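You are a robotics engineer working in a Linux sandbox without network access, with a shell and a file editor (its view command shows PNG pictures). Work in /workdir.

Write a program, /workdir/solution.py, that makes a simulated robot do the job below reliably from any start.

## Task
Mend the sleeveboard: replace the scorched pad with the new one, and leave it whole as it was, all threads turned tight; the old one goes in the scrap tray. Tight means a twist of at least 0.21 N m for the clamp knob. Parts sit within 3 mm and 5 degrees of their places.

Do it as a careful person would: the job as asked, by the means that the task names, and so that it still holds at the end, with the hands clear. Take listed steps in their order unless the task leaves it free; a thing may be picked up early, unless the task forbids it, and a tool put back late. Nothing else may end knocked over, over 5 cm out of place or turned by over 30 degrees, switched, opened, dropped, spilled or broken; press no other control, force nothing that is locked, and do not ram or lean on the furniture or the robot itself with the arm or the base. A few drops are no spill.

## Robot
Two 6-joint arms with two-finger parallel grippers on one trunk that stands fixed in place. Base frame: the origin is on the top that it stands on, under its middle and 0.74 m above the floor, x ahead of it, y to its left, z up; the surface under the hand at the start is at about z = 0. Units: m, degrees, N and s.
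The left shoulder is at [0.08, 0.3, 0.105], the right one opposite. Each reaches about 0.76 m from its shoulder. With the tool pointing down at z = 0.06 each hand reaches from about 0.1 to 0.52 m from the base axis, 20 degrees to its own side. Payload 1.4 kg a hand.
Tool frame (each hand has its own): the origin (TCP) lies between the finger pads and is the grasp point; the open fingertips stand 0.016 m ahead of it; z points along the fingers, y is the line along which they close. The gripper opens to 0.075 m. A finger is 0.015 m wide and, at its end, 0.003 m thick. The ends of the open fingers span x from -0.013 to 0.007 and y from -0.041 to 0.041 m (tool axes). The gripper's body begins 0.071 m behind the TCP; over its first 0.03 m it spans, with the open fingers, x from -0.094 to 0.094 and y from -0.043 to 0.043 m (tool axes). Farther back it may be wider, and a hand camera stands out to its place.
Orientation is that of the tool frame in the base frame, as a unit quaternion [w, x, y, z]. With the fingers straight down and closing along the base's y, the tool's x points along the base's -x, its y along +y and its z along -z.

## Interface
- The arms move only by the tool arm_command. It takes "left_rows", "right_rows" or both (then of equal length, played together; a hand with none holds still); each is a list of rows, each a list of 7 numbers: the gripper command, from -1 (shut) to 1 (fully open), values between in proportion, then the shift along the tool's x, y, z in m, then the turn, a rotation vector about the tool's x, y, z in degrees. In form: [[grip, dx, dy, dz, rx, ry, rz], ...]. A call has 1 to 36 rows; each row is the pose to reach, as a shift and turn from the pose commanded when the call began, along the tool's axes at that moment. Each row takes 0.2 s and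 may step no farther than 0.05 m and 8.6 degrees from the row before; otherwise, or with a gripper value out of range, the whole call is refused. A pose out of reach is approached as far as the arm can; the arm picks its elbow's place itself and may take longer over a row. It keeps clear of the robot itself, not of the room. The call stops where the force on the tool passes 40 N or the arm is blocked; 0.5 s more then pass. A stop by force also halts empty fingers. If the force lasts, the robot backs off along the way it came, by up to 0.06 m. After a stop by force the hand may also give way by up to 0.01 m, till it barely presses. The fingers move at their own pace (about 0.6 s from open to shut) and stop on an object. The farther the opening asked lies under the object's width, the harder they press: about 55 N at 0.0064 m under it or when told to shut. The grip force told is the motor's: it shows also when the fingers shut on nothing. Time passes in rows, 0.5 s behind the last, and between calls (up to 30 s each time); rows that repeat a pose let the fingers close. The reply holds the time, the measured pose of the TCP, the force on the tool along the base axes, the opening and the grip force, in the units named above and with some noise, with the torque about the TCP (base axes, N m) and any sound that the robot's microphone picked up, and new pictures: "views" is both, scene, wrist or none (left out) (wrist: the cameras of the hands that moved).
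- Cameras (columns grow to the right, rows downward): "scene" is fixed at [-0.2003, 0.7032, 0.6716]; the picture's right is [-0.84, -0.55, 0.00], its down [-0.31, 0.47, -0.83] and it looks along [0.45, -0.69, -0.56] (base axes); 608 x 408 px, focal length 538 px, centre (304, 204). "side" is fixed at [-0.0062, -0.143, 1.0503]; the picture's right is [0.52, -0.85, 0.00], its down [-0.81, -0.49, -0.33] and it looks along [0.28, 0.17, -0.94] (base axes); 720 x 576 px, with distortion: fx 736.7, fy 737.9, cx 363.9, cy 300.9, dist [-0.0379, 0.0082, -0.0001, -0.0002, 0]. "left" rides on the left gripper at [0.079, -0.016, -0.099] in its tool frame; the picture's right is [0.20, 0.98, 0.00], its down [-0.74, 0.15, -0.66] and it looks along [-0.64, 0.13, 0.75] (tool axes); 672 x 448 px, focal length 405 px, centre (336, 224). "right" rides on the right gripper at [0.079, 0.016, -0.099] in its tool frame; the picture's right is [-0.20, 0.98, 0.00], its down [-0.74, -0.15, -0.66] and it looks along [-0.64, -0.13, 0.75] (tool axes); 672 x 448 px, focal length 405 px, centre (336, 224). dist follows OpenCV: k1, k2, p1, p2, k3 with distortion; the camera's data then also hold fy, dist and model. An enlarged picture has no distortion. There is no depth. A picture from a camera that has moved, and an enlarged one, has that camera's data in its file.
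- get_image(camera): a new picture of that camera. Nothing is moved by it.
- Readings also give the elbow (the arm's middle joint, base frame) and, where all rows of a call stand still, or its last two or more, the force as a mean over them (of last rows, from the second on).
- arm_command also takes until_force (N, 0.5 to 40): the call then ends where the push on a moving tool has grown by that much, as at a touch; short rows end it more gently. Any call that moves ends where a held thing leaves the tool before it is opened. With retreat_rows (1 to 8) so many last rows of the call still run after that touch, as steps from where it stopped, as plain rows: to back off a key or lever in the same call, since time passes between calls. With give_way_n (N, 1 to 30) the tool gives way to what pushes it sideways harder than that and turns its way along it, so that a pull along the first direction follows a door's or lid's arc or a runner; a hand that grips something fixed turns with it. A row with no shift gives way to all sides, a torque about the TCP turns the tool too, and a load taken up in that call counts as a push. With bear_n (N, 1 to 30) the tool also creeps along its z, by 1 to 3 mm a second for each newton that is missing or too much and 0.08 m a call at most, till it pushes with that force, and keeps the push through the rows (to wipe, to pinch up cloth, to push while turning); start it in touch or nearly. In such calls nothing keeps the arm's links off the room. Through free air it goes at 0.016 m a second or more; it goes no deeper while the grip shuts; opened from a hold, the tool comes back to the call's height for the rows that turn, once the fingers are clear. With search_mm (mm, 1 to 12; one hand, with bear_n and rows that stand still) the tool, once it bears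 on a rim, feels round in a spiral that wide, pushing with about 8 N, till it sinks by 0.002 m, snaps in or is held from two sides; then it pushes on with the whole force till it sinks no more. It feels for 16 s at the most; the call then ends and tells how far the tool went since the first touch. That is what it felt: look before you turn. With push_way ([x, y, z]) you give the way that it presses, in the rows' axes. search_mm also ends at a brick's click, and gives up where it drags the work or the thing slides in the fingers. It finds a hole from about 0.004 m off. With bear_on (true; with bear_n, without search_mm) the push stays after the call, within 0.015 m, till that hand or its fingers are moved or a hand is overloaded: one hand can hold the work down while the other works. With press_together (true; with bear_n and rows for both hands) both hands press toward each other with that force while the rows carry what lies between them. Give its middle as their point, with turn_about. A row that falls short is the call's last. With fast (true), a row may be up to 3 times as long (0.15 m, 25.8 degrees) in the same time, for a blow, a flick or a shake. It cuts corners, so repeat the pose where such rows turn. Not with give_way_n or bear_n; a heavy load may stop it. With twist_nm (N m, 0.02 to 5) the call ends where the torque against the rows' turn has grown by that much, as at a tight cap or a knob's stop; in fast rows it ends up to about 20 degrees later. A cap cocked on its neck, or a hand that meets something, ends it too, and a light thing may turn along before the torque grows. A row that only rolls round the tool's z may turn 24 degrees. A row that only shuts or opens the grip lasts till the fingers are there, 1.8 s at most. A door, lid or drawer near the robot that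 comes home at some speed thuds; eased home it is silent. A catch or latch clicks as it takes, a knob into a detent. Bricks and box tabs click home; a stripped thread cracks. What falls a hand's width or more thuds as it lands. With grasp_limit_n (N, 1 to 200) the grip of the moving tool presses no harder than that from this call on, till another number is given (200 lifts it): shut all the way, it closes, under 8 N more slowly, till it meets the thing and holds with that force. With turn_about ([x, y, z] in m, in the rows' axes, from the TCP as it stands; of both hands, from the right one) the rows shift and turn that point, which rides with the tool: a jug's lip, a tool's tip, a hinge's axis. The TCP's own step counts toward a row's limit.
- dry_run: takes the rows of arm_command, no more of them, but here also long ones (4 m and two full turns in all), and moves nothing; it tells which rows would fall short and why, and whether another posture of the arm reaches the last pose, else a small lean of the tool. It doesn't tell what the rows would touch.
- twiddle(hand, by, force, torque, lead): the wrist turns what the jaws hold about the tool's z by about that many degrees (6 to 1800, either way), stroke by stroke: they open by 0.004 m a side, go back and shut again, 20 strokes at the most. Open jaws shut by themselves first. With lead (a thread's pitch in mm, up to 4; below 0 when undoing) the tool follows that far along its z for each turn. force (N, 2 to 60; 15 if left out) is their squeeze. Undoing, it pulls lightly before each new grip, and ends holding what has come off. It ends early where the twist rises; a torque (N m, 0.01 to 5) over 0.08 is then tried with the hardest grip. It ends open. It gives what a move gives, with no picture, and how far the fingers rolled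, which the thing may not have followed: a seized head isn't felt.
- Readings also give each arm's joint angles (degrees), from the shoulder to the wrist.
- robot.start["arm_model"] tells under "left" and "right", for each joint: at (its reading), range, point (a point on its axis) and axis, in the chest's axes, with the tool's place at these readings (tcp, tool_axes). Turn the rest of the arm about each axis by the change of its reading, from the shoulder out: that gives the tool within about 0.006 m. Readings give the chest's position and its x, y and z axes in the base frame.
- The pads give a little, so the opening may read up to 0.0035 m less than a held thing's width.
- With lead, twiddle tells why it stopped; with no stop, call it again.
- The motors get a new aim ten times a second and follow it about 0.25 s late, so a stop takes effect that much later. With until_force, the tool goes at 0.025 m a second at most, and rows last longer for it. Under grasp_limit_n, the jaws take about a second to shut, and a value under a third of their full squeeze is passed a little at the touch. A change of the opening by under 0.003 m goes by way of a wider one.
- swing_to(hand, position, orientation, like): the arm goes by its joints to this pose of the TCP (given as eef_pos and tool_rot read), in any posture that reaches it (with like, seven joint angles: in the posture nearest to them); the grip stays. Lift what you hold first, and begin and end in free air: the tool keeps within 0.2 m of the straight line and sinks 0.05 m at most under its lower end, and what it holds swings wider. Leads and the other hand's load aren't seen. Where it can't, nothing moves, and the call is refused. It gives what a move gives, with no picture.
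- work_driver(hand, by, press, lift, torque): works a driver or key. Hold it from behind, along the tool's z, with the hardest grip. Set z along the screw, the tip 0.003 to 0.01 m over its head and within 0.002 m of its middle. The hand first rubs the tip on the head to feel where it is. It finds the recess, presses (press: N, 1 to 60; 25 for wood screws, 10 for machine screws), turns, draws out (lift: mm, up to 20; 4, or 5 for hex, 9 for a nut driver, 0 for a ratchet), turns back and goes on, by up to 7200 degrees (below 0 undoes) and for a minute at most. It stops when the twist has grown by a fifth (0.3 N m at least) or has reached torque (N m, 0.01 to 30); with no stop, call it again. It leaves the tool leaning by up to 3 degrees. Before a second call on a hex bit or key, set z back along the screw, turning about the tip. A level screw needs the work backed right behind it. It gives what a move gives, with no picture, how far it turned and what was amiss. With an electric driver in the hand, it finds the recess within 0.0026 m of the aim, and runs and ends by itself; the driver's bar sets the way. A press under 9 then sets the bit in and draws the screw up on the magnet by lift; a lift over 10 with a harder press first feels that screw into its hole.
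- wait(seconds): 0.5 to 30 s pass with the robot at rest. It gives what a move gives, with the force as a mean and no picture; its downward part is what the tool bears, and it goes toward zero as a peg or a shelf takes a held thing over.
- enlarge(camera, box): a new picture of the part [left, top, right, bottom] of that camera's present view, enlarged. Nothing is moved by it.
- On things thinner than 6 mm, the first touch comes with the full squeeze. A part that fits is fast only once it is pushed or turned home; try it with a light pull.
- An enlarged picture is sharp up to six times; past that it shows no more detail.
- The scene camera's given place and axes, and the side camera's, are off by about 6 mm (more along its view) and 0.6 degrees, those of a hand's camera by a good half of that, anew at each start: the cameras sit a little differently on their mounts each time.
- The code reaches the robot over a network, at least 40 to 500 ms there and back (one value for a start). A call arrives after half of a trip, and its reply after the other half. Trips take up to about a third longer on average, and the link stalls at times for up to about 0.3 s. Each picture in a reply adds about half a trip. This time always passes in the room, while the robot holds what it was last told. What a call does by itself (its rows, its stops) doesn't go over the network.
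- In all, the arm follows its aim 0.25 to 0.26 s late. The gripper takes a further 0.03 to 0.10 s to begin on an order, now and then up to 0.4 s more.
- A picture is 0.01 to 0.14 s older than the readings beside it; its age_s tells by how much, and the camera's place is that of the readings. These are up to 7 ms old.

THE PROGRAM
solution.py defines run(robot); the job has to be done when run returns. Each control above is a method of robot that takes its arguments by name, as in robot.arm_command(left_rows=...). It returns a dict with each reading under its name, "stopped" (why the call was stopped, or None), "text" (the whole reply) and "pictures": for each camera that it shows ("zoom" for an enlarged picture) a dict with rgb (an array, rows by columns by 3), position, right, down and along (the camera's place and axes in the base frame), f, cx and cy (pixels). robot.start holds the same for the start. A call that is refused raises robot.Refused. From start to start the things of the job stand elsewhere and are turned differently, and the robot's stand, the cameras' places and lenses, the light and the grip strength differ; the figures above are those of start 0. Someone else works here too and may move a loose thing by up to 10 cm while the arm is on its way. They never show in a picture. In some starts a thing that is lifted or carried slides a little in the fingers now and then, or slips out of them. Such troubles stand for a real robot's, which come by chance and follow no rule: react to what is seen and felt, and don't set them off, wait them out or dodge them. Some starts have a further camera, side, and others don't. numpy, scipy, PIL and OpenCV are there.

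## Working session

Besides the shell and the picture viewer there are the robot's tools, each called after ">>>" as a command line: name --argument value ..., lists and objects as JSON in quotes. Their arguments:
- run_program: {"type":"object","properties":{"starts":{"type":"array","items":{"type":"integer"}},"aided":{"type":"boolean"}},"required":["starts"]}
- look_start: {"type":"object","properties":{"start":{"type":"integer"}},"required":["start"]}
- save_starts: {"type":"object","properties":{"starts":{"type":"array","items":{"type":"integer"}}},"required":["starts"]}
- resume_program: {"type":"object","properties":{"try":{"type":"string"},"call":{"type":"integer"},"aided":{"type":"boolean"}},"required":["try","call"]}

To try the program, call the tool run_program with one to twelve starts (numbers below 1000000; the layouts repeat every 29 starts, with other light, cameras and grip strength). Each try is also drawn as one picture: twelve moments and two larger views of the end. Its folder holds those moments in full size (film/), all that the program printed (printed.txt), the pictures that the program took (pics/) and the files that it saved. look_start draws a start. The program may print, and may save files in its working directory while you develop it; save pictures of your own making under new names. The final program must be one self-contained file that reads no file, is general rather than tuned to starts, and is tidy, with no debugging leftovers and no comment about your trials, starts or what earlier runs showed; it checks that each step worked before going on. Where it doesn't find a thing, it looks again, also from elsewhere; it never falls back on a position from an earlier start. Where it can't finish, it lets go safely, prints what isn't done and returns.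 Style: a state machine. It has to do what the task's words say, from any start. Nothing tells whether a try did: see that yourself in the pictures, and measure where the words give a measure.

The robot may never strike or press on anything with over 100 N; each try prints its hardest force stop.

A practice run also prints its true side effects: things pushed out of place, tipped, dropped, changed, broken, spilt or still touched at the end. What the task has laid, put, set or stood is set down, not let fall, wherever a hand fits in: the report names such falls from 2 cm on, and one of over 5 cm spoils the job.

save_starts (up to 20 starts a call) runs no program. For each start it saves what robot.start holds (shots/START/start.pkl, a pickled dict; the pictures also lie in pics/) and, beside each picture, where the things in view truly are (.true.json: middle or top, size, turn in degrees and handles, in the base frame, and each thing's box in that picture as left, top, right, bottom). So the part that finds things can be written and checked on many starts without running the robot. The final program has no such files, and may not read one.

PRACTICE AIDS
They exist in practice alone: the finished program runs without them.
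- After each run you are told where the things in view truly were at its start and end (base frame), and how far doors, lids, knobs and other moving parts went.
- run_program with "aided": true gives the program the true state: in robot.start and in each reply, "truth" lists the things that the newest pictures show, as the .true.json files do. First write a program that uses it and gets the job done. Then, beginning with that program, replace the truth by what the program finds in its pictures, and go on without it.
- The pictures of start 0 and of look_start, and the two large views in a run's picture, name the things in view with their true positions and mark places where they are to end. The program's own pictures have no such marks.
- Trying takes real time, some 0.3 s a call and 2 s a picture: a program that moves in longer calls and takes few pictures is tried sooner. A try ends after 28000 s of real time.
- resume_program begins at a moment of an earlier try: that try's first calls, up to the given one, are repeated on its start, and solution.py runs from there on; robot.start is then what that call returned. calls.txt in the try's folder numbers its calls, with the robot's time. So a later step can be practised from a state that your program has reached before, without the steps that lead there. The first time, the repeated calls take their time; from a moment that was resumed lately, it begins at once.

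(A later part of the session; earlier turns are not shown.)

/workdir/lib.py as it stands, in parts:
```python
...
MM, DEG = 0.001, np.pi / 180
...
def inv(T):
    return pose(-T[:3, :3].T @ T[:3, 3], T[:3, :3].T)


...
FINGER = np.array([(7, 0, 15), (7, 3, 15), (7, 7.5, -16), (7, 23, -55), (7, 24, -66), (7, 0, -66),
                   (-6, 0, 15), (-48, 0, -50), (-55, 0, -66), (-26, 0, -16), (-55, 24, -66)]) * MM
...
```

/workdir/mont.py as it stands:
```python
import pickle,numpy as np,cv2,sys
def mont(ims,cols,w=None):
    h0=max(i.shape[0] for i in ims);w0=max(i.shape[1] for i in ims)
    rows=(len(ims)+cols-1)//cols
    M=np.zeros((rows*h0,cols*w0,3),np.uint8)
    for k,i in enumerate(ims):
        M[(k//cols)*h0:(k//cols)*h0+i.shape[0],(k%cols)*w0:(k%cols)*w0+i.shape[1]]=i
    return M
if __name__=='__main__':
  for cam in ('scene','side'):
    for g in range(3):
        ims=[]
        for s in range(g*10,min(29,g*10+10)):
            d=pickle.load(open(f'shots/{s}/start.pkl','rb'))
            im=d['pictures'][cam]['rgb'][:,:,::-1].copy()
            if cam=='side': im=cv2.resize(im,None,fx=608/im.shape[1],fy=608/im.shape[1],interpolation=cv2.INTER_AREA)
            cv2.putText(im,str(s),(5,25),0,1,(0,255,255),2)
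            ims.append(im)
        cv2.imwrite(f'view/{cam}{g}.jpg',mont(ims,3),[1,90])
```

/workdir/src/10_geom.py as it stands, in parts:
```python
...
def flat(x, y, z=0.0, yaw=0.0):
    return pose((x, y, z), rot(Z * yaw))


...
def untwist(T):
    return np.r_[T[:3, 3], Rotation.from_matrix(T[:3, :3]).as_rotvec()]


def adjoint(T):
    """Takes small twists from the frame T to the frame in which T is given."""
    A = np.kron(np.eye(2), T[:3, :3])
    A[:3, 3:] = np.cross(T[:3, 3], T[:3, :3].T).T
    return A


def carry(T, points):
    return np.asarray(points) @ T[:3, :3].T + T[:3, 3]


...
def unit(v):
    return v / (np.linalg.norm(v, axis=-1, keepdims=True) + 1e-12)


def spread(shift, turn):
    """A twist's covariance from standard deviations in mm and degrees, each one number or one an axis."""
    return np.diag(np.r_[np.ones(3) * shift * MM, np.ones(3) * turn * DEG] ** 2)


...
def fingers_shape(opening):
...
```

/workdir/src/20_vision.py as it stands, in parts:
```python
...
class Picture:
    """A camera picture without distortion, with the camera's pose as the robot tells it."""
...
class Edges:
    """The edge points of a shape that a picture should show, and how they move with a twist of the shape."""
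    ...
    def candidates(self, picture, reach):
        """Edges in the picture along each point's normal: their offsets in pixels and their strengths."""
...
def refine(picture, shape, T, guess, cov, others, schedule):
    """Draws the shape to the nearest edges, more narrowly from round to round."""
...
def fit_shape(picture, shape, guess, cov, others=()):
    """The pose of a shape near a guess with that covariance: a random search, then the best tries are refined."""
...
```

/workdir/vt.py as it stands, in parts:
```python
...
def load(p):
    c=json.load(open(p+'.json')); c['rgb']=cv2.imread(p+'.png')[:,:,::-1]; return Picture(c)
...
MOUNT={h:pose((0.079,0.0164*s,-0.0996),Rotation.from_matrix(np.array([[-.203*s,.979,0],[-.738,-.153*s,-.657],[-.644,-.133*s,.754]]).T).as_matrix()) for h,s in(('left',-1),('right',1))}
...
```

```bash
cd /workdir; cat > geo.py <<'E'
from vt import *
from dev import Rq
import sys
def refine_geo(build,P,sig,items,iters=3,cov=None):
    names=list(P); th=np.array([P[k] for k in names],float); th0=th.copy(); s=np.array([sig.get(k,3) for k in names],float)
    def mk(t,key):
        S=build({k:v*MM for k,v in zip(names,t)},key); S.edges=np.c_[S.edges,np.arange(len(S.edges))]; return S
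    for it in range(iters):
        H=np.diag(1/s**2); g=(th0-th)/s**2; cache={}; sh=[];rms=[]
        for item in items:
            key=item['key']
            if key not in cache: cache[key]=[mk(th,key)]+[mk(th+1e-2*np.eye(len(th))[k],key) for k in range(len(th))]
            S=cache[key]; pic=item['pic']
            f=refine(pic,S[0],item['T'],item['G'],item['cov'],item['others'],[(2.5,2),(2,1.5)] if it<2 else [(1.5,1.2),(1.2,1)])
            if f.n==0: continue
            item['T']=f.T; e=Edges(pic,S[0],f.T,item['others']); where,st=e.candidates(pic,5); w=st*np.exp(-.5*(where/(2 if it<2 else 1.2))**2); w=w/(w.sum(1,keepdims=True)+.15)
            W=w.sum(1); r=(w*where).sum(1)/(W+1e-9); sh.append(f.share); rms.append(np.sqrt((W*r*r).sum()/W.sum()))
            idx=e.rows[:,9].astype(int); Jt=np.zeros((e.n,len(th)))
            P0=carry(f.T,e.rows[:,:3]); al=e.rows[:,3:6]@f.T[:3,:3].T; up=np.abs(unit(np.cross(P0,al))@f.T[:3,2]); bv=(up+np.sqrt(1-up**2)-1)*pic.f/P0[:,2]
            for k in range(len(th)):
                if len(S[k+1].edges)!=len(S[0].edges): continue
                d=S[k+1].edges[idx]-S[0].edges[idx]
                Jt[:,k]=((e.rate[:,:3]*d[:,:3]).sum(1)-bv*d[:,8])/1e-2
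            W=W/0.6**2*min(1,100/e.n); Pi=np.linalg.inv(item['cov'])
            A=(e.rate.T*W)@e.rate+Pi; B=(e.rate.T*W)@Jt; ga=e.rate.T@(W*r)-Pi@untwist(inv(item['G'])@f.T)
            H+=(Jt.T*W)@Jt-B.T@np.linalg.solve(A,B); g+=Jt.T@(W*r)-B.T@np.linalg.solve(A,ga)
        th=th+np.linalg.solve(H,g); print('it',it,'share %.3f rms %.3f'%(np.mean(sh),np.mean(rms)),flush=True)
    sd=np.sqrt(np.diag(np.linalg.inv(H))); print({k:'%.2f+-%.2f'%(v,d) for k,v,d in zip(names,th,sd)})
    return dict(zip(names,th))
def cal_items(runs=('009_start24','010_start3','010_start21')):
    for run in runs:
        d=pickle.load(open(f'runs/{run}/cal.pkl','rb')); fr=d['T']['sleeveboard frame'][0]
        for o in d['out']:
            o['run']=run;o['B']=flat(*fr['centre'][:2],0,fr['yaw']*DEG);o['model']=d['model']; yield o
if __name__=='__main__':
    import lib
    items=[]
    F0=FINGER.copy()/MM
    P={'tz':15,'tx':7,'ty':3,'by':7.5,'bz':-16,'bx':7,'cy':23,'cz':-55,'cx':7,'ex':-6,'ez':15,'fx':-48,'gx':-26,'iy':0}
    def build(p,op):
        v=F0.copy()*MM
        v[0]=(p['tx'],0,p['tz']);v[1]=(p['tx'],p['ty'],p['tz']);v[2]=(p['bx'],p['by'],p['bz']);v[3]=(p['cx'],p['cy'],p['cz']);v[6]=(p['ex'],0,p['ez']);v[7]=(p['fx'],0,-.05);v[9]=(p['gx'],0,-.016)
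        v[:,1]+=p['iy']
        lib.FINGER=v; return fingers_shape(op)
    src=[(pickle.load(open(f'shots/{s}/start.pkl','rb'))['pictures'][h],h,.075) for s in range(29) for h in('left','right')]
    src+=[(o['pic'],o['h'],round(o['r'][o['h']+'_opening'],3)) for o in cal_items() if o['tag']=='jaw' and o['r'][o['h']+'_opening']>.01]
    for c,h,op in src:
        pic=Picture(c);G=inv(MOUNT[h]);cov=adjoint(MOUNT[h])@spread(2,.3)@adjoint(MOUNT[h]).T
        f=fit_shape(pic,fingers_shape(op),G,cov);items.append(dict(pic=pic,T=f.T,G=G,cov=cov,others=[],key=op,h=h))
    refine_geo(build,P,{},items,5)
    for h in('left','right'):
        E=np.array([untwist(inv(MOUNT[h])@inv(i['T'])) for i in items[:58] if i['h']==h])*[1e3,1e3,1e3,57.3,57.3,57.3];print(h,E.mean(0).round(2),E.std(0).round(2))
    print((np.array([untwist(inv(MOUNT[i['h']])@inv(i['T'])) for i in items[58:]])*[1e3,1e3,1e3,57.3,57.3,57.3]).round(1))
E
time python3 geo.py
```

```text
it 0 share 0.727 rms 1.215
it 1 share 0.891 rms 0.610
it 2 share 0.833 rms 0.798
it 3 share 0.891 rms 0.506
it 4 share 0.898 rms 0.486
{'tz': '16.00+-0.30', 'tx': '5.24+-0.29', 'ty': '2.62+-0.02', 'by': '5.95+-0.04', 'bz': '-15.18+-0.27', 'bx': '8.38+-0.29', 'cy': '19.68+-0.97', 'cz': '-55.79+-2.83', 'cx': '11.43+-0.36', 'ex': '-6.82+-0.31', 'ez': '16.50+-0.30', 'fx': '-50.30+-0.41', 'gx': '-30.56+-0.44', 'iy': '0.38+-0.08'}
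left [ 0.94 -0.37 -0.25  0.01 -0.42 -0.56] [2.18 1.67 4.38 0.24 0.13 0.14]
right [-1.57  0.14 -0.66 -0.01  0.49  0.55] [1.88 2.06 3.35 0.18 0.18 0.21]
[[-4.5  5.4 -1.5  1.4  0.8  0.5]
 [-4.1  3.7 -2.8  0.7  0.7  0.7]
 [-3.8  2.1 -3.6 -0.   0.6  0.7]
 [ 3.7  4.3 -5.6  1.6 -0.8 -0.4]
 [ 2.8  2.5 -6.4  1.  -0.5 -0.7]
 [ 2.7  0.9 -7.2  0.4 -0.4 -0.5]
 [-3.8  5.8  0.6  1.3  1.   0.7]
 [-3.1  4.1 -0.5  0.6  0.8  0.9]
 [-3.   2.6 -1.3 -0.1  0.7  0.9]
 [ 1.4  3.3  7.4  0.8 -1.4  0. ]
 [-0.5  1.4  8.7  0.3 -0.5 -0.6]
 [-0.6 -0.3  8.3 -0.5 -0.5 -0.6]
 [-3.1  4.5  4.4  1.3  0.5  0.1]
 [-2.7  3.   2.9  0.7  0.4  0.4]
 [-2.5  1.4  2.2 -0.1  0.3  0.4]
 [ 1.6  3.7  2.3  1.2 -1.7  0.1]
 [-0.6  1.8  3.3  0.6 -0.8 -0.6]
 [-0.8  0.2  2.8 -0.1 -0.7 -0.5]]
real	0m17.508s
user	0m15.545s
sys	0m2.544s
```

```bash
cd /workdir && ls && cat src/00_head.py src/10_geom.py
```

```text
__pycache__
build.sh
dev.py
geo.py
kin.py
lib.py
mont.py
pics
pv.py
runs
shots
solution.py
src
start0
t1.py
t2.py
t3.py
t4.py
t5.py
tools_truth.py
view
vt.py
"""Mend the sleeveboard: swap the scorched pad for the new one and clamp it down again.

Every part is found by fitting its outline to the camera pictures. The same fits calibrate the arms, whose motors
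tell the place of the hand only roughly. A state machine (class Job) takes the board apart and builds it up again;
each state checks its result and names the state that follows.
"""
import cv2
import numpy as np
from scipy.spatial import ConvexHull
from scipy.spatial.transform import Rotation


# ---------------------------------------------------------------- poses (4 x 4 matrices)

X, Y, Z = np.eye(3)
MM, DEG = 0.001, np.pi / 180


def rot(vector):
    return cv2.Rodrigues(np.asarray(vector, float))[0]


def pose(place=(0, 0, 0), turn=None):
    T = np.eye(4)
    T[:3, 3] = place
    if turn is not None:
        T[:3, :3] = turn
    return T


def flat(x, y, z=0.0, yaw=0.0):
    return pose((x, y, z), rot(Z * yaw))


def inv(T):
    return pose(-T[:3, :3].T @ T[:3, 3], T[:3, :3].T)


def twist(v):
    """The pose for a shift and a rotation vector."""
    return pose(v[:3], rot(v[3:]))


def untwist(T):
    return np.r_[T[:3, 3], Rotation.from_matrix(T[:3, :3]).as_rotvec()]


def adjoint(T):
    """Takes small twists from the frame T to the frame in which T is given."""
    A = np.kron(np.eye(2), T[:3, :3])
    A[:3, 3:] = np.cross(T[:3, 3], T[:3, :3].T).T
    return A


def carry(T, points):
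    return np.asarray(points) @ T[:3, :3].T + T[:3, 3]


def shifted(T, by):
    return pose(T[:3, 3] + by, T[:3, :3])


def yaw_of(T):
    return np.arctan2(T[1, 0], T[0, 0])


def tilt_of(T):
    return np.arccos(np.clip(T[2, 2], -1, 1))


def unit(v):
    return v / (np.linalg.norm(v, axis=-1, keepdims=True) + 1e-12)


def spread(shift, turn):
    """A twist's covariance from standard deviations in mm and degrees, each one number or one an axis."""
    return np.diag(np.r_[np.ones(3) * shift * MM, np.ones(3) * turn * DEG] ** 2)


# ---------------------------------------------------------------- the shapes of the things

STUDS = (0.07, 0.13)
STUD_TOP, WOOD_TOP, PAD_TOP, PLATE_TOP = 0.120, 0.085, 0.101, 0.113
HOLE = 0.03
PITCH = 0.00125
TRAY_FLOOR = 0.004

# Each paint as log brightness, log red / green and log blue / green, compared with the table.
PAINTS = {"table": (0, 0, 0), "green": (-0.7, -0.1, -0.05), "wood": (-0.1, 0.25, -0.38), "cream": (0.05, 0.1, -0.3),
          "blue": (-0.15, -0.3, 0.2), "red": (-0.45, 0.85, 0.0), "black": (-1.0, 0, 0), "metal": (0, 0, 0)}
PAINT_NAMES = list(PAINTS)
OUTLINE, CREASE, MARK = range(3)


def arc(x, y, a, b, start, end, n):
    t = np.linspace(start, end, n) * DEG
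    return np.c_[x + a * np.cos(t), y + b * np.sin(t)]


def disc(x, r, n=24):
    return arc(x, 0, r, r, 0, 360, n + 1)[:-1]


def slab(x0, x1, half, r):
    corners = [(x1 - r, half - r), (x0 + r, half - r), (x0 + r, r - half), (x1 - r, r - half)]
    return np.vstack([arc(x, y, r, r, 90 * k, 90 * k + 90, 5) for k, (x, y) in enumerate(corners)])


def tongue(x0, x1, half, nose, r):
    return np.vstack([arc(x1 - r, half - r, r, r, 0, 90, 3), arc(x0 + nose, 0, nose, half, 90, 270, 31),
                      arc(x1 - r, r - half, r, r, 270, 360, 3)])


class Shape:
    """Convex solids, which hide what lies behind them, and points on their edges, which are sought in pictures."""

    def __init__(self):
        self.planes, self.paints, self.corners = [], [], np.zeros((0, 3))
        self.edges = np.zeros((0, 9))

    def solid(self, corners, paint):
        self.planes.append(np.unique(ConvexHull(corners).equations.round(7), axis=0))
        self.paints.append(PAINT_NAMES.index(paint))
        self.corners = np.vstack([self.corners, corners])
        return self

    def line(self, points, kind, step, bevel=0.0):
        """Edge points of the last solid, as rows of place, direction, solid, kind and bevel."""
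        points = np.asarray(points, float)
        run = np.r_[0, np.cumsum(np.linalg.norm(np.diff(points, axis=0), axis=1))]
        n = max(1, round(run[-1] / step))
        at = (np.arange(n) + 0.5) * run[-1] / n
        along = lambda s: np.column_stack([np.interp(s, run, points[:, k]) for k in range(3)])
        tags = np.tile([len(self.planes) - 1, kind, bevel], (n, 1))
        self.edges = np.vstack([self.edges, np.c_[along(at), unit(along(at + step / 4) - along(at - step / 4)), tags]])
        return self

    def ring(self, outline, z, kind, step, bevel=0.0):
        return self.line(np.c_[np.vstack([outline, outline[:1]]), np.full(len(outline) + 1, z)], kind, step, bevel)

    def prism(self, outline, z0, z1, paint, step, top=OUTLINE, bevel=0.0, foot=True):
        self.solid(np.vstack([np.c_[outline, np.full(len(outline), z)] for z in (z0, z1)]), paint)
        self.ring(outline, z1, top, step, bevel)
        return self.ring(outline, z0, OUTLINE, step, bevel) if foot else self

    def holes(self, radius, z):
        for x in (-HOLE, HOLE):
            self.ring(disc(x, radius), z, MARK, 0.002)
        return self


def frame_shape():
    shape = Shape().prism(slab(-0.16, 0.16, 0.045, 0.015), 0, 0.010, "green", 0.006, bevel=0.002)
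    shape.prism(slab(0.05, 0.15, 0.020, 0.003), 0.010, 0.071, "wood", 0.006)
    shape.prism(tongue(-0.145, 0.155, 0.023, 0.125, 0.004), 0.071, WOOD_TOP, "wood", 0.004, bevel=0.0015)
    for x in STUDS:
        shape.prism(disc(x, 0.004, 16), WOOD_TOP, 0.1185, "metal", 0.002, foot=False)
        for side in (-0.004, 0.004):
            shape.line([(x, side, 0.110), (x, side, 0.118)], OUTLINE, 0.003)
        shape.prism(disc(x, 0.003, 16), 0.1185, STUD_TOP, "metal", 0.002, top=CREASE, foot=False)
    return shape


def pad_shape(paint):
    """The origin of a pad, as of the plate, lies on its underside, midway between the holes."""
    return Shape().prism(tongue(-0.25, 0.055, 0.028, 0.13, 0.004), 0, 0.016, paint, 0.004, CREASE).holes(0.0047, 0.016)


def knob_shape():
    shape = Shape().prism(disc(0, 0.0156), 0, 0.011, "black", 0.002)
    shape.prism(disc(0, 0.0148), 0.011, 0.015, "black", 0.002, foot=False)
    return shape.prism(disc(0, 0.009), 0.015, 0.0178, "black", 0.002, foot=False)


FINGER = np.array([(7, 0, 15), (7, 3, 15), (7, 7.5, -16), (7, 23, -55), (7, 24, -66), (7, 0, -66),
                   (-6, 0, 15), (-48, 0, -50), (-55, 0, -66), (-26, 0, -16), (-55, 24, -66)]) * MM


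def fingers_shape(opening):
    shape = Shape()
    for side in (-1, 1):
        v = (FINGER + Y * opening / 2) * (1, side, 1)
        root = v[0] + (v[5] - v[0]) * (v[2, 2] - v[0, 2]) / (v[5, 2] - v[0, 2])
        shape.solid(np.vstack([v[[0, 1, 2, 6, 9]], root]), "black")
        shape.line(v[[0, 1, 2]], OUTLINE, 0.001).line(v[[0, 6, 9]], OUTLINE, 0.001)
        shape.solid(np.vstack([v[[2, 3, 4, 5, 7, 8, 9, 10]], root]), "black")
        shape.line(v[[2, 3]], OUTLINE, 0.002).line(v[[9, 7]], OUTLINE, 0.002)
    return shape


SHAPES = {"frame": frame_shape(), "old pad": pad_shape("cream"), "new pad": pad_shape("blue"),
          "plate": Shape().prism(slab(-0.052, 0.052, 0.022, 0.007), 0, 0.012, "metal", 0.003, CREASE).holes(0.0047, 0.012),
          "knob": knob_shape(), "tray": Shape().prism(slab(-0.18, 0.18, 0.055, 0.012), 0, 0.025, "red", 0.006, bevel=0.002)}
```

```bash
cd /workdir && cat src/20_vision.py && cat kin.py dev.py
```

```text
# ---------------------------------------------------------------- fitting shapes to pictures

def paint_contrasts():
    """For each pair of paints, the colour weights that give 1 across an edge between them; 0 if they look alike."""
    colours, scatter = np.array(list(PAINTS.values())), np.array([0.3, 0.07, 0.08])
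    weights = np.zeros((len(colours), len(colours), 3))
    for i, inner in enumerate(colours):
        for j, outer in enumerate(colours):
            shiny = "metal" in (PAINT_NAMES[i], PAINT_NAMES[j])
            step = (outer - inner) / scatter * (0.6 if shiny else 1, 1, 1)
            if np.linalg.norm(step) > 1.95:
                weights[i, j] = step / scatter / (step @ ((outer - inner) / scatter))
    return weights


CONTRAST = paint_contrasts()
ANY_CONTRAST = np.array([2.5, 3.0, 3.0])


class Picture:
    """A camera picture without distortion, with the camera's pose as the robot tells it."""

    def __init__(self, data):
        rgb = np.ascontiguousarray(data["rgb"])
        self.f, self.centre = float(data["f"]), np.array([data["cx"], data["cy"]]) - 0.5
        if data.get("dist") is not None:
            lens = lambda fy: np.array([[self.f, 0, self.centre[0]], [0, fy, self.centre[1]], [0, 0, 1]])
            rgb = cv2.undistort(rgb, lens(data.get("fy", self.f)), np.asarray(data["dist"], float), None, lens(self.f))
        axes = Rotation.from_matrix(np.array([data[k] for k in ("right", "down", "along")]).T).as_matrix()
        self.told = pose(data["position"], axes)
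        self.rgb = rgb.astype(np.float32)
        self.size = np.array(rgb.shape[1::-1])
        logs = np.log(self.rgb + 0.1 * np.percentile(self.rgb, 75) + 2)
        self.colour = np.dstack([logs.mean(2), logs[..., 0] - logs[..., 1], logs[..., 2] - logs[..., 1]]).astype(np.float32)

    def pixels(self, points):
        return points[..., :2] / np.maximum(points[..., 2:], 1e-3) * self.f + self.centre

    def rays(self, pixels):
        return np.concatenate([(pixels - self.centre) / self.f, np.ones_like(pixels[..., :1])], -1)

    def shows(self, pixels, margin=3):
        return np.all((pixels > margin) & (pixels < self.size - 1 - margin), axis=-1)

    def slopes(self, blur):
        """The colour's steps along the columns and the rows, after blurring."""
        soft = cv2.GaussianBlur(self.colour, (0, 0), blur)
        return [cv2.Sobel(soft, -1, dx, 1 - dx, scale=blur * 2.5 / 8) for dx in (1, 0)]


def sample(image, pixels):
    pixels = pixels.astype(np.float32)
    return cv2.remap(image, pixels[..., 0], pixels[..., 1], cv2.INTER_LINEAR, borderMode=cv2.BORDER_REPLICATE)


def cast(rays, scene):
    """What each ray from the camera meets first: depth, thing, solid and paint. The scene lists (shape, pose)."""
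    depth = np.full(len(rays), np.inf)
    hit = np.tile([-1, -1, 0], (len(rays), 1))
    for thing, (shape, T) in enumerate(scene):
        eye, way = inv(T)[:3, 3], rays @ T[:3, :3]
        for solid, planes in enumerate(shape.planes):
            rate = way @ planes[:, :3].T
            t = -(planes[:, :3] @ eye + planes[:, 3]) / np.where(np.abs(rate) < 1e-12, 1e-12, rate)
            enter, leave = np.where(rate < 0, t, 0).max(1), np.where(rate >= 0, t, np.inf).min(1)
            first = (enter < leave) & (enter < depth) & (enter > 0)
            depth[first], hit[first] = enter[first], (thing, solid, shape.paints[solid])
    return depth, hit[:, 0], hit[:, 1], hit[:, 2]


class Edges:
    """The edge points of a shape that a picture should show, and how they move with a twist of the shape."""

    def __init__(self, picture, shape, T, others, margin=4.0):
        rows = shape.edges
        points, along = carry(T, rows[:, :3]), rows[:, 3:6] @ T[:3, :3].T
        pixels = picture.pixels(points)
        keep = picture.shows(pixels) & (points[:, 2] > 0.03)
        rows, points, along, pixels = rows[keep], points[keep], along[keep], pixels[keep]
        across = unit(np.cross(points, along))
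        normal = unit(across[:, :2])
        n, own, kind = len(rows), rows[:, 6].astype(int), rows[:, 7]
        probes = pixels + np.array([-1.5, 1.5, -margin, margin])[:, None, None] * normal
        depth, thing, solid, paint = (a.reshape(4, n) for a in cast(picture.rays(probes.reshape(-1, 2)), [(shape, T), *others]))
        mine = (thing == 0) & (solid == own)
        inner = np.array(shape.paints)[own]
        outer = np.where(mine[0], paint[1], paint[0])
        hidden = ((depth < points[:, 2] - 0.004 - 2 * margin * points[:, 2] / picture.f) & ~mine).any(0)
        outline = (mine[0] != mine[1]) & (outer != inner) | (mine[0] != mine[1]) & (inner == PAINT_NAMES.index("metal"))
        within = mine[0] & mine[1] & (kind != OUTLINE) & (points @ T[:3, 2] < 0)
        keep = ~hidden & (outline & (kind != MARK) | within)
        normal = normal * np.where(mine[0], 1, -1)[:, None]
        upright = np.abs(across @ T[:3, 2])
        bevel = rows[:, 8] * (upright + np.sqrt(np.maximum(0, 1 - upright ** 2)) - 1) * picture.f / points[:, 2]
        weights = np.where(outline[:, None], CONTRAST[inner, outer], 0)
        self.pixels, self.normal = (pixels - bevel[:, None] * normal)[keep], normal[keep]
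        self.weights, self.rows, points = weights[keep], rows[keep], points[keep]
        self.signed = self.weights.any(1)
        self.n = len(points)
        lens = np.zeros((self.n, 2, 3))
        lens[:, 0, 0] = lens[:, 1, 1] = 1
        lens[:, :, 2] = -points[:, :2] / points[:, 2:]
        shift = lens @ T[:3, :3] * (picture.f / points[:, 2])[:, None, None]
        self.flow = np.concatenate([shift, np.cross(self.rows[:, None, :3], shift)], 2)
        self.rate = np.einsum("ni,nij->nj", self.normal, self.flow)

    def response(self, steps):
        """How much the colour steps (point, try, colour) look like the expected edges; about 1 for a full one."""
        return np.where(self.signed[:, None], np.maximum(0, np.einsum("ntc,nc->nt", steps, self.weights)),
                        np.linalg.norm(steps * ANY_CONTRAST, axis=2))

    def rate_twists(self, slopes, twists):
        pixels = self.pixels[:, None] + np.swapaxes(self.flow @ twists.T, 1, 2)
        steps = sum(sample(slopes[k], pixels) * self.normal[:, None, None, k] for k in (0, 1))
        return saturate(self.response(steps), 0.4).mean(0)

    def candidates(self, picture, reach):
        """Edges in the picture along each point's normal: their offsets in pixels and their strengths."""
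        offsets = np.arange(-reach - 3, reach + 3.1, 0.5)
        side = self.normal[:, ::-1] * (1, -1)
        lines = self.pixels[:, None] + offsets[:, None] * self.normal[:, None]
        kernel = np.arange(-7, 8) * np.exp(-0.5 * (np.arange(-7, 8) / 2.0) ** 2)
        kernel = (kernel / kernel[8:].sum()).astype(np.float32)[None]

        def steps(image):
            profile = sum(sample(image, lines + k * side[:, None]) for k in (-1.2, 0, 1.2)) / 3
            return cv2.filter2D(profile, -1, kernel, borderType=cv2.BORDER_REPLICATE)

        response = self.response(steps(picture.colour))
        mid = response[:, 1:-1]
        peak = (mid > response[:, :-2]) & (mid >= response[:, 2:]) & (np.abs(offsets[1:-1]) <= reach)
        best = np.argsort(-(mid * peak), axis=1)[:, :4]
        strength = np.take_along_axis(mid * peak, best, 1)
        plain = np.linalg.norm(steps(picture.rgb), axis=2)
        window = np.clip(best[..., None] + 1 + np.arange(-3, 4), 0, len(offsets) - 1)
        mass = np.take_along_axis(plain[:, None], window, 2) ** 4 + 1e-9
        where = (offsets[window] * mass).sum(2) / mass.sum(2)
        return where, saturate(strength, 0.25) * (0.3 + 0.7 * strength / (strength[:, :1] + 1e-9))


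def saturate(response, half):
    return response ** 2 / (response ** 2 + half ** 2)


class Fit:
    """A pose in the camera's frame, the information that the picture gave on it, and the share of edges found."""

    def __init__(self, T, information=None, share=0.0, n=0):
        self.T, self.information, self.share, self.n = T, information, share, n


def refine(picture, shape, T, guess, cov, others, schedule):
    """Draws the shape to the nearest edges, more narrowly from round to round."""
    prior = np.linalg.inv(cov)
    for widths in schedule:
        edges = Edges(picture, shape, T, others)
        if edges.n < 12:
            return Fit(T)
        where, strength = edges.candidates(picture, 2.5 * widths[0] + 1)
        trust = min(1.0, 60 / edges.n)
        away, step = untwist(inv(guess) @ T), np.zeros(6)
        for width in np.repeat(widths, 3):
            miss = where - (edges.rate @ step)[:, None]
            like = strength * np.exp(-0.5 * (miss / width) ** 2)
            weight = like / (like.sum(1, keepdims=True) + 0.15)
            scale = trust / max(0.6, 0.6 * width) ** 2
            information = scale * (edges.rate.T * weight.sum(1)) @ edges.rate
            step = np.linalg.solve(information + prior, scale * edges.rate.T @ (weight * where).sum(1) - prior @ away)
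        T = T @ twist(step)
    miss = where - (edges.rate @ step)[:, None]
    share = np.minimum(1, 1.5 * strength * np.exp(-0.5 * (miss / 1.2) ** 2)).max(1).mean()
    fit = Fit(T, information, share, edges.n)
    fit.edges, fit.miss, fit.weight = edges, miss, weight
    return fit


def fit_shape(picture, shape, guess, cov, others=()):
    """The pose of a shape near a guess with that covariance: a random search, then the best tries are refined."""
    edges = Edges(picture, shape, guess, others, margin=8.0)
    if edges.n < 12:
        return Fit(guess)
    random = np.random.default_rng(0)
    root = np.linalg.cholesky(cov)
    doubt = np.sqrt(np.mean(np.sum((edges.rate @ root) ** 2, axis=1)))
    starts = [np.zeros(6)]
    if doubt > 1.5:
        tries = random.normal(size=(int(np.clip(30 * doubt ** 2, 300, 3000)), 6)) * 1.3
        for blur in (np.clip(doubt / 4, 2, 5), 2.5, 1.5):
            score = edges.rate_twists(picture.slopes(blur), tries @ root.T) - 0.002 * (tries ** 2).sum(1)
            best = tries[np.argsort(-score)[:40]]
            nudge = np.linalg.inv(np.eye(6) + (edges.rate @ root).T @ (edges.rate @ root) / edges.n / (0.7 * blur) ** 2)
            tries = np.vstack([best, np.repeat(best, 20, 0) + random.normal(size=(800, 6)) @ np.linalg.cholesky(nudge).T * 0.6])
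        starts = []
        for v in best @ root.T:
            if len(starts) < 3 and all(np.sqrt(np.mean((edges.rate @ (v - s)) ** 2)) > 3 for s in starts):
                starts.append(v)
    fits = [refine(picture, shape, guess @ twist(v), guess, cov, others, [(3, 2), (2, 1.3), (1.3, 0.9)]) for v in starts]
    strain = lambda fit: np.sum(np.linalg.solve(root, untwist(inv(guess) @ fit.T)) ** 2)
    return max(fits, key=lambda fit: fit.share * min(1, fit.n / edges.n) ** 0.5 - 0.003 * strain(fit))
import numpy as np
from scipy.spatial.transform import Rotation as Ro
def rot(axis,deg):
    a=np.asarray(axis,float); a=a/np.linalg.norm(a); t=np.radians(deg)
    K=np.array([[0,-a[2],a[1]],[a[2],0,-a[0]],[-a[1],a[0],0]])
    return np.eye(3)+np.sin(t)*K+(1-np.cos(t))*K@K
def down(yaw,tilt=0):
    return rot([0,0,1],yaw)@np.diag([-1.,1,-1])@rot([0,1,0],tilt)
J=[0,1,3,4,5,6]
class Kin:
    def __init__(s,m,chest=(0,0,0.105)):
        s.at=np.array(m['at'])[J]; s.rng=np.array(m['range'])[J]
        s.pt=np.array(m['point'])[J]+chest; s.ax=np.array(m['axis'])[J]
        s.ax/=np.linalg.norm(s.ax,axis=1)[:,None]
        s.p=np.array(m['tcp'])+chest; s.R=Ro.from_matrix(np.array(m['tool_axes']).T).as_matrix()
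    def fk(s,q,full=False):
        R=np.eye(3);t=np.zeros(3);P=[];A=[]
        for i in range(6):
            P.append(R@s.pt[i]+t);A.append(R@s.ax[i])
            Ri=rot(s.ax[i],q[i]-s.at[i]); t=t+R@(s.pt[i]-Ri@s.pt[i]); R=R@Ri
        if full: return R@s.p+t,R@s.R,np.array(P),np.array(A)
        return R@s.p+t,R@s.R
    def ik(s,p,R,q0=None):
        if q0 is None:
            q=s.at.copy(); az=np.degrees(np.arctan2(p[1]-s.pt[0][1],p[0]-s.pt[0][0])); q[0]=az*s.ax[0][2]
            R1=s.fk(q)[1]; d=R1.T@R; q[5]+=np.degrees(np.arctan2(d[1,0]-d[0,1],d[0,0]+d[1,1]))*np.sign(s.ax[5]@s.R[:,2])
        else: q=np.array(q0,float)
        for it in range(40):
            p1,R1,P,A=s.fk(q,True)
            e=np.r_[p-p1,0.2*Ro.from_matrix(R@R1.T).as_rotvec()]
            if np.linalg.norm(e)<1e-5: break
            Jm=np.vstack([np.cross(A,p1-P).T,0.2*A.T])
            dq=np.degrees(np.linalg.solve(Jm.T@Jm+1e-5*np.eye(6),Jm.T@e))
            q+=dq*min(1,20/np.abs(dq).max())
        return q,np.linalg.norm(e),np.minimum(q-s.rng[:,0],s.rng[:,1]-q)
import numpy as np, time, cv2, pickle
from kin import *
def Rq(q): return Ro.from_quat([q[1],q[2],q[3],q[0]]).as_matrix()
def proj(c,P):
    Q=(np.atleast_2d(P)-c['position'])@np.array([c['right'],c['down'],c['along']]).T
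    return Q[:,:2]/Q[:,2:]*c['f']+[c['cx'],c['cy']]
def unproj(c,uv,z):
    d=np.array(c['along'])+(uv[0]-c['cx'])/c['f']*np.array(c['right'])+(uv[1]-c['cy'])/c['f']*np.array(c['down'])
    return c['position']+d*(z-c['position'][2])/d[2]
class Dev:
    def __init__(s,robot):
        s.robot=robot;s.r=robot.start
        m=robot.start.get('arm_model') or pickle.load(open('/workdir/shots/2/start.pkl','rb'))['arm_model']
        s.K={h:Kin(m[h]) for h in m}; s.grip={'left':1,'right':1}; s.T={}; s.note(robot.start)
    def note(s,r):
        if 'clock' in r: s.r=r
        if r.get('truth'):
            n={}
            for t in r['truth']:
                if 'centre' in t: n.setdefault(t['name'],[]).append(t)
            s.T.update(n)
        return r
    def pose(s,h): return np.array(s.r[h+'_eef_pos']),Rq(s.r[h+'_tool_rot'])
    def q(s,h): return np.array(s.r[h+'_joint angles'])[J]
    def show(s,h,tag=''):
        r=s.r
        extra=[l for l in r['text'].split('\n') if not l.startswith(('left_','right_','clock','chest','left joints','right joints'))]
        print(tag,r['clock'],h,r[h+'_eef_pos'],'F',r[h+'_wrist_force'],'T',r[h+'_wrist_torque'],'op',r[h+'_opening'],r[h+'_gripper_force'],'q',s.q(h).tolist(),r['stopped'],extra)
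    def play(s,h,poses,**k):
        p0,R0=s.pose(h)
        rows=[[float(x) for x in (s.grip[h],*(R0.T@(p-p0)),*Ro.from_matrix(R0.T@R).as_rotvec(degrees=True))] for p,R in poses]
        return s.note(s.robot.arm_command(**{h+'_rows':rows},**k))
    def line(s,h,p,R=None,step=0.03,hold=0,**k):
        p0,R0=s.pose(h);p=np.array(p,float)
        if R is None: R=R0
        rv=Ro.from_matrix(R0.T@R).as_rotvec()
        n=int(max(1,np.ceil(np.linalg.norm(p-p0)/step),np.ceil(np.degrees(np.linalg.norm(rv))/7)))
        return s.play(h,[(p0+(p-p0)*min(1,(i+1)/n),R0@Ro.from_rotvec(rv*min(1,(i+1)/n)).as_matrix()) for i in range(n+hold)],**k)
    def go(s,h,p,R):
        q1,e,m=s.K[h].ik(np.array(p),R); assert e<1e-3 and m.min()>0,(q1,e,m)
        q0=s.q(h);n=int(np.ceil(np.abs(q1-q0).max()/4))+1
        n=min(n,36)
        s.play(h,[s.K[h].fk(q0+(q1-q0)*(i+1)/n) for i in range(n)])
        s.fine(h,p,R)
    def fine(s,h,p,R,n=3):
        for i in range(n):
            if np.linalg.norm(s.pose(h)[0]-p)<0.0007 and np.linalg.norm(Ro.from_matrix(s.pose(h)[1].T@R).as_rotvec())<0.01: break
            s.line(h,p,R)
    def jaws(s,h,g,**k):
        s.grip[h]=g; return s.play(h,[s.pose(h)]*2,**k)
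    def pic(s,c): return s.note(s.robot.get_image(camera=c))['pictures'][c]
    def zoom(s,c,P,w,cam=None):
        cam=cam or s.pic(c); u,v=proj(cam,P)[0]; H,W=cam['rgb'].shape[:2]; hh=w*H/W
        x=np.clip(u-w/2,0,W-w);y=np.clip(v-hh/2,0,H-hh)
        return s.note(s.robot.enlarge(camera=c,box=[int(x),int(y),int(x+w),int(y+hh)]))['pictures']['zoom']
    def blob(s,h,P):
        c=s.pic(h); g=cv2.GaussianBlur(c['rgb'].max(2).astype(np.float32),(0,0),1.5)
        u,v=proj(c,P)[0]; r=0.016*c['f']/((P-c['position'])@c['along'])*1.05
        Y,X=np.mgrid[-70:71,-70:71];D=np.hypot(X,Y)
        k=((D<r)&(D>r-6))*-1.0;k/=-k.sum();k2=((D>r+2)&(D<r+8))*1.0;k+=k2/k2.sum()
        sc=cv2.filter2D(np.log(g+10),-1,k.astype(np.float32));Y,X=np.mgrid[:448,:672];sc[np.hypot(X-u,Y-v)>40]=-9
        y,x=np.unravel_index(sc.argmax(),sc.shape)
        return unproj(c,(x,y),P[2])
    def truth(s,*names):
        for n in names: print('   ',n,[(t['centre'],t['yaw'],t['tilt']) for t in s.T.get(n,[])])
```

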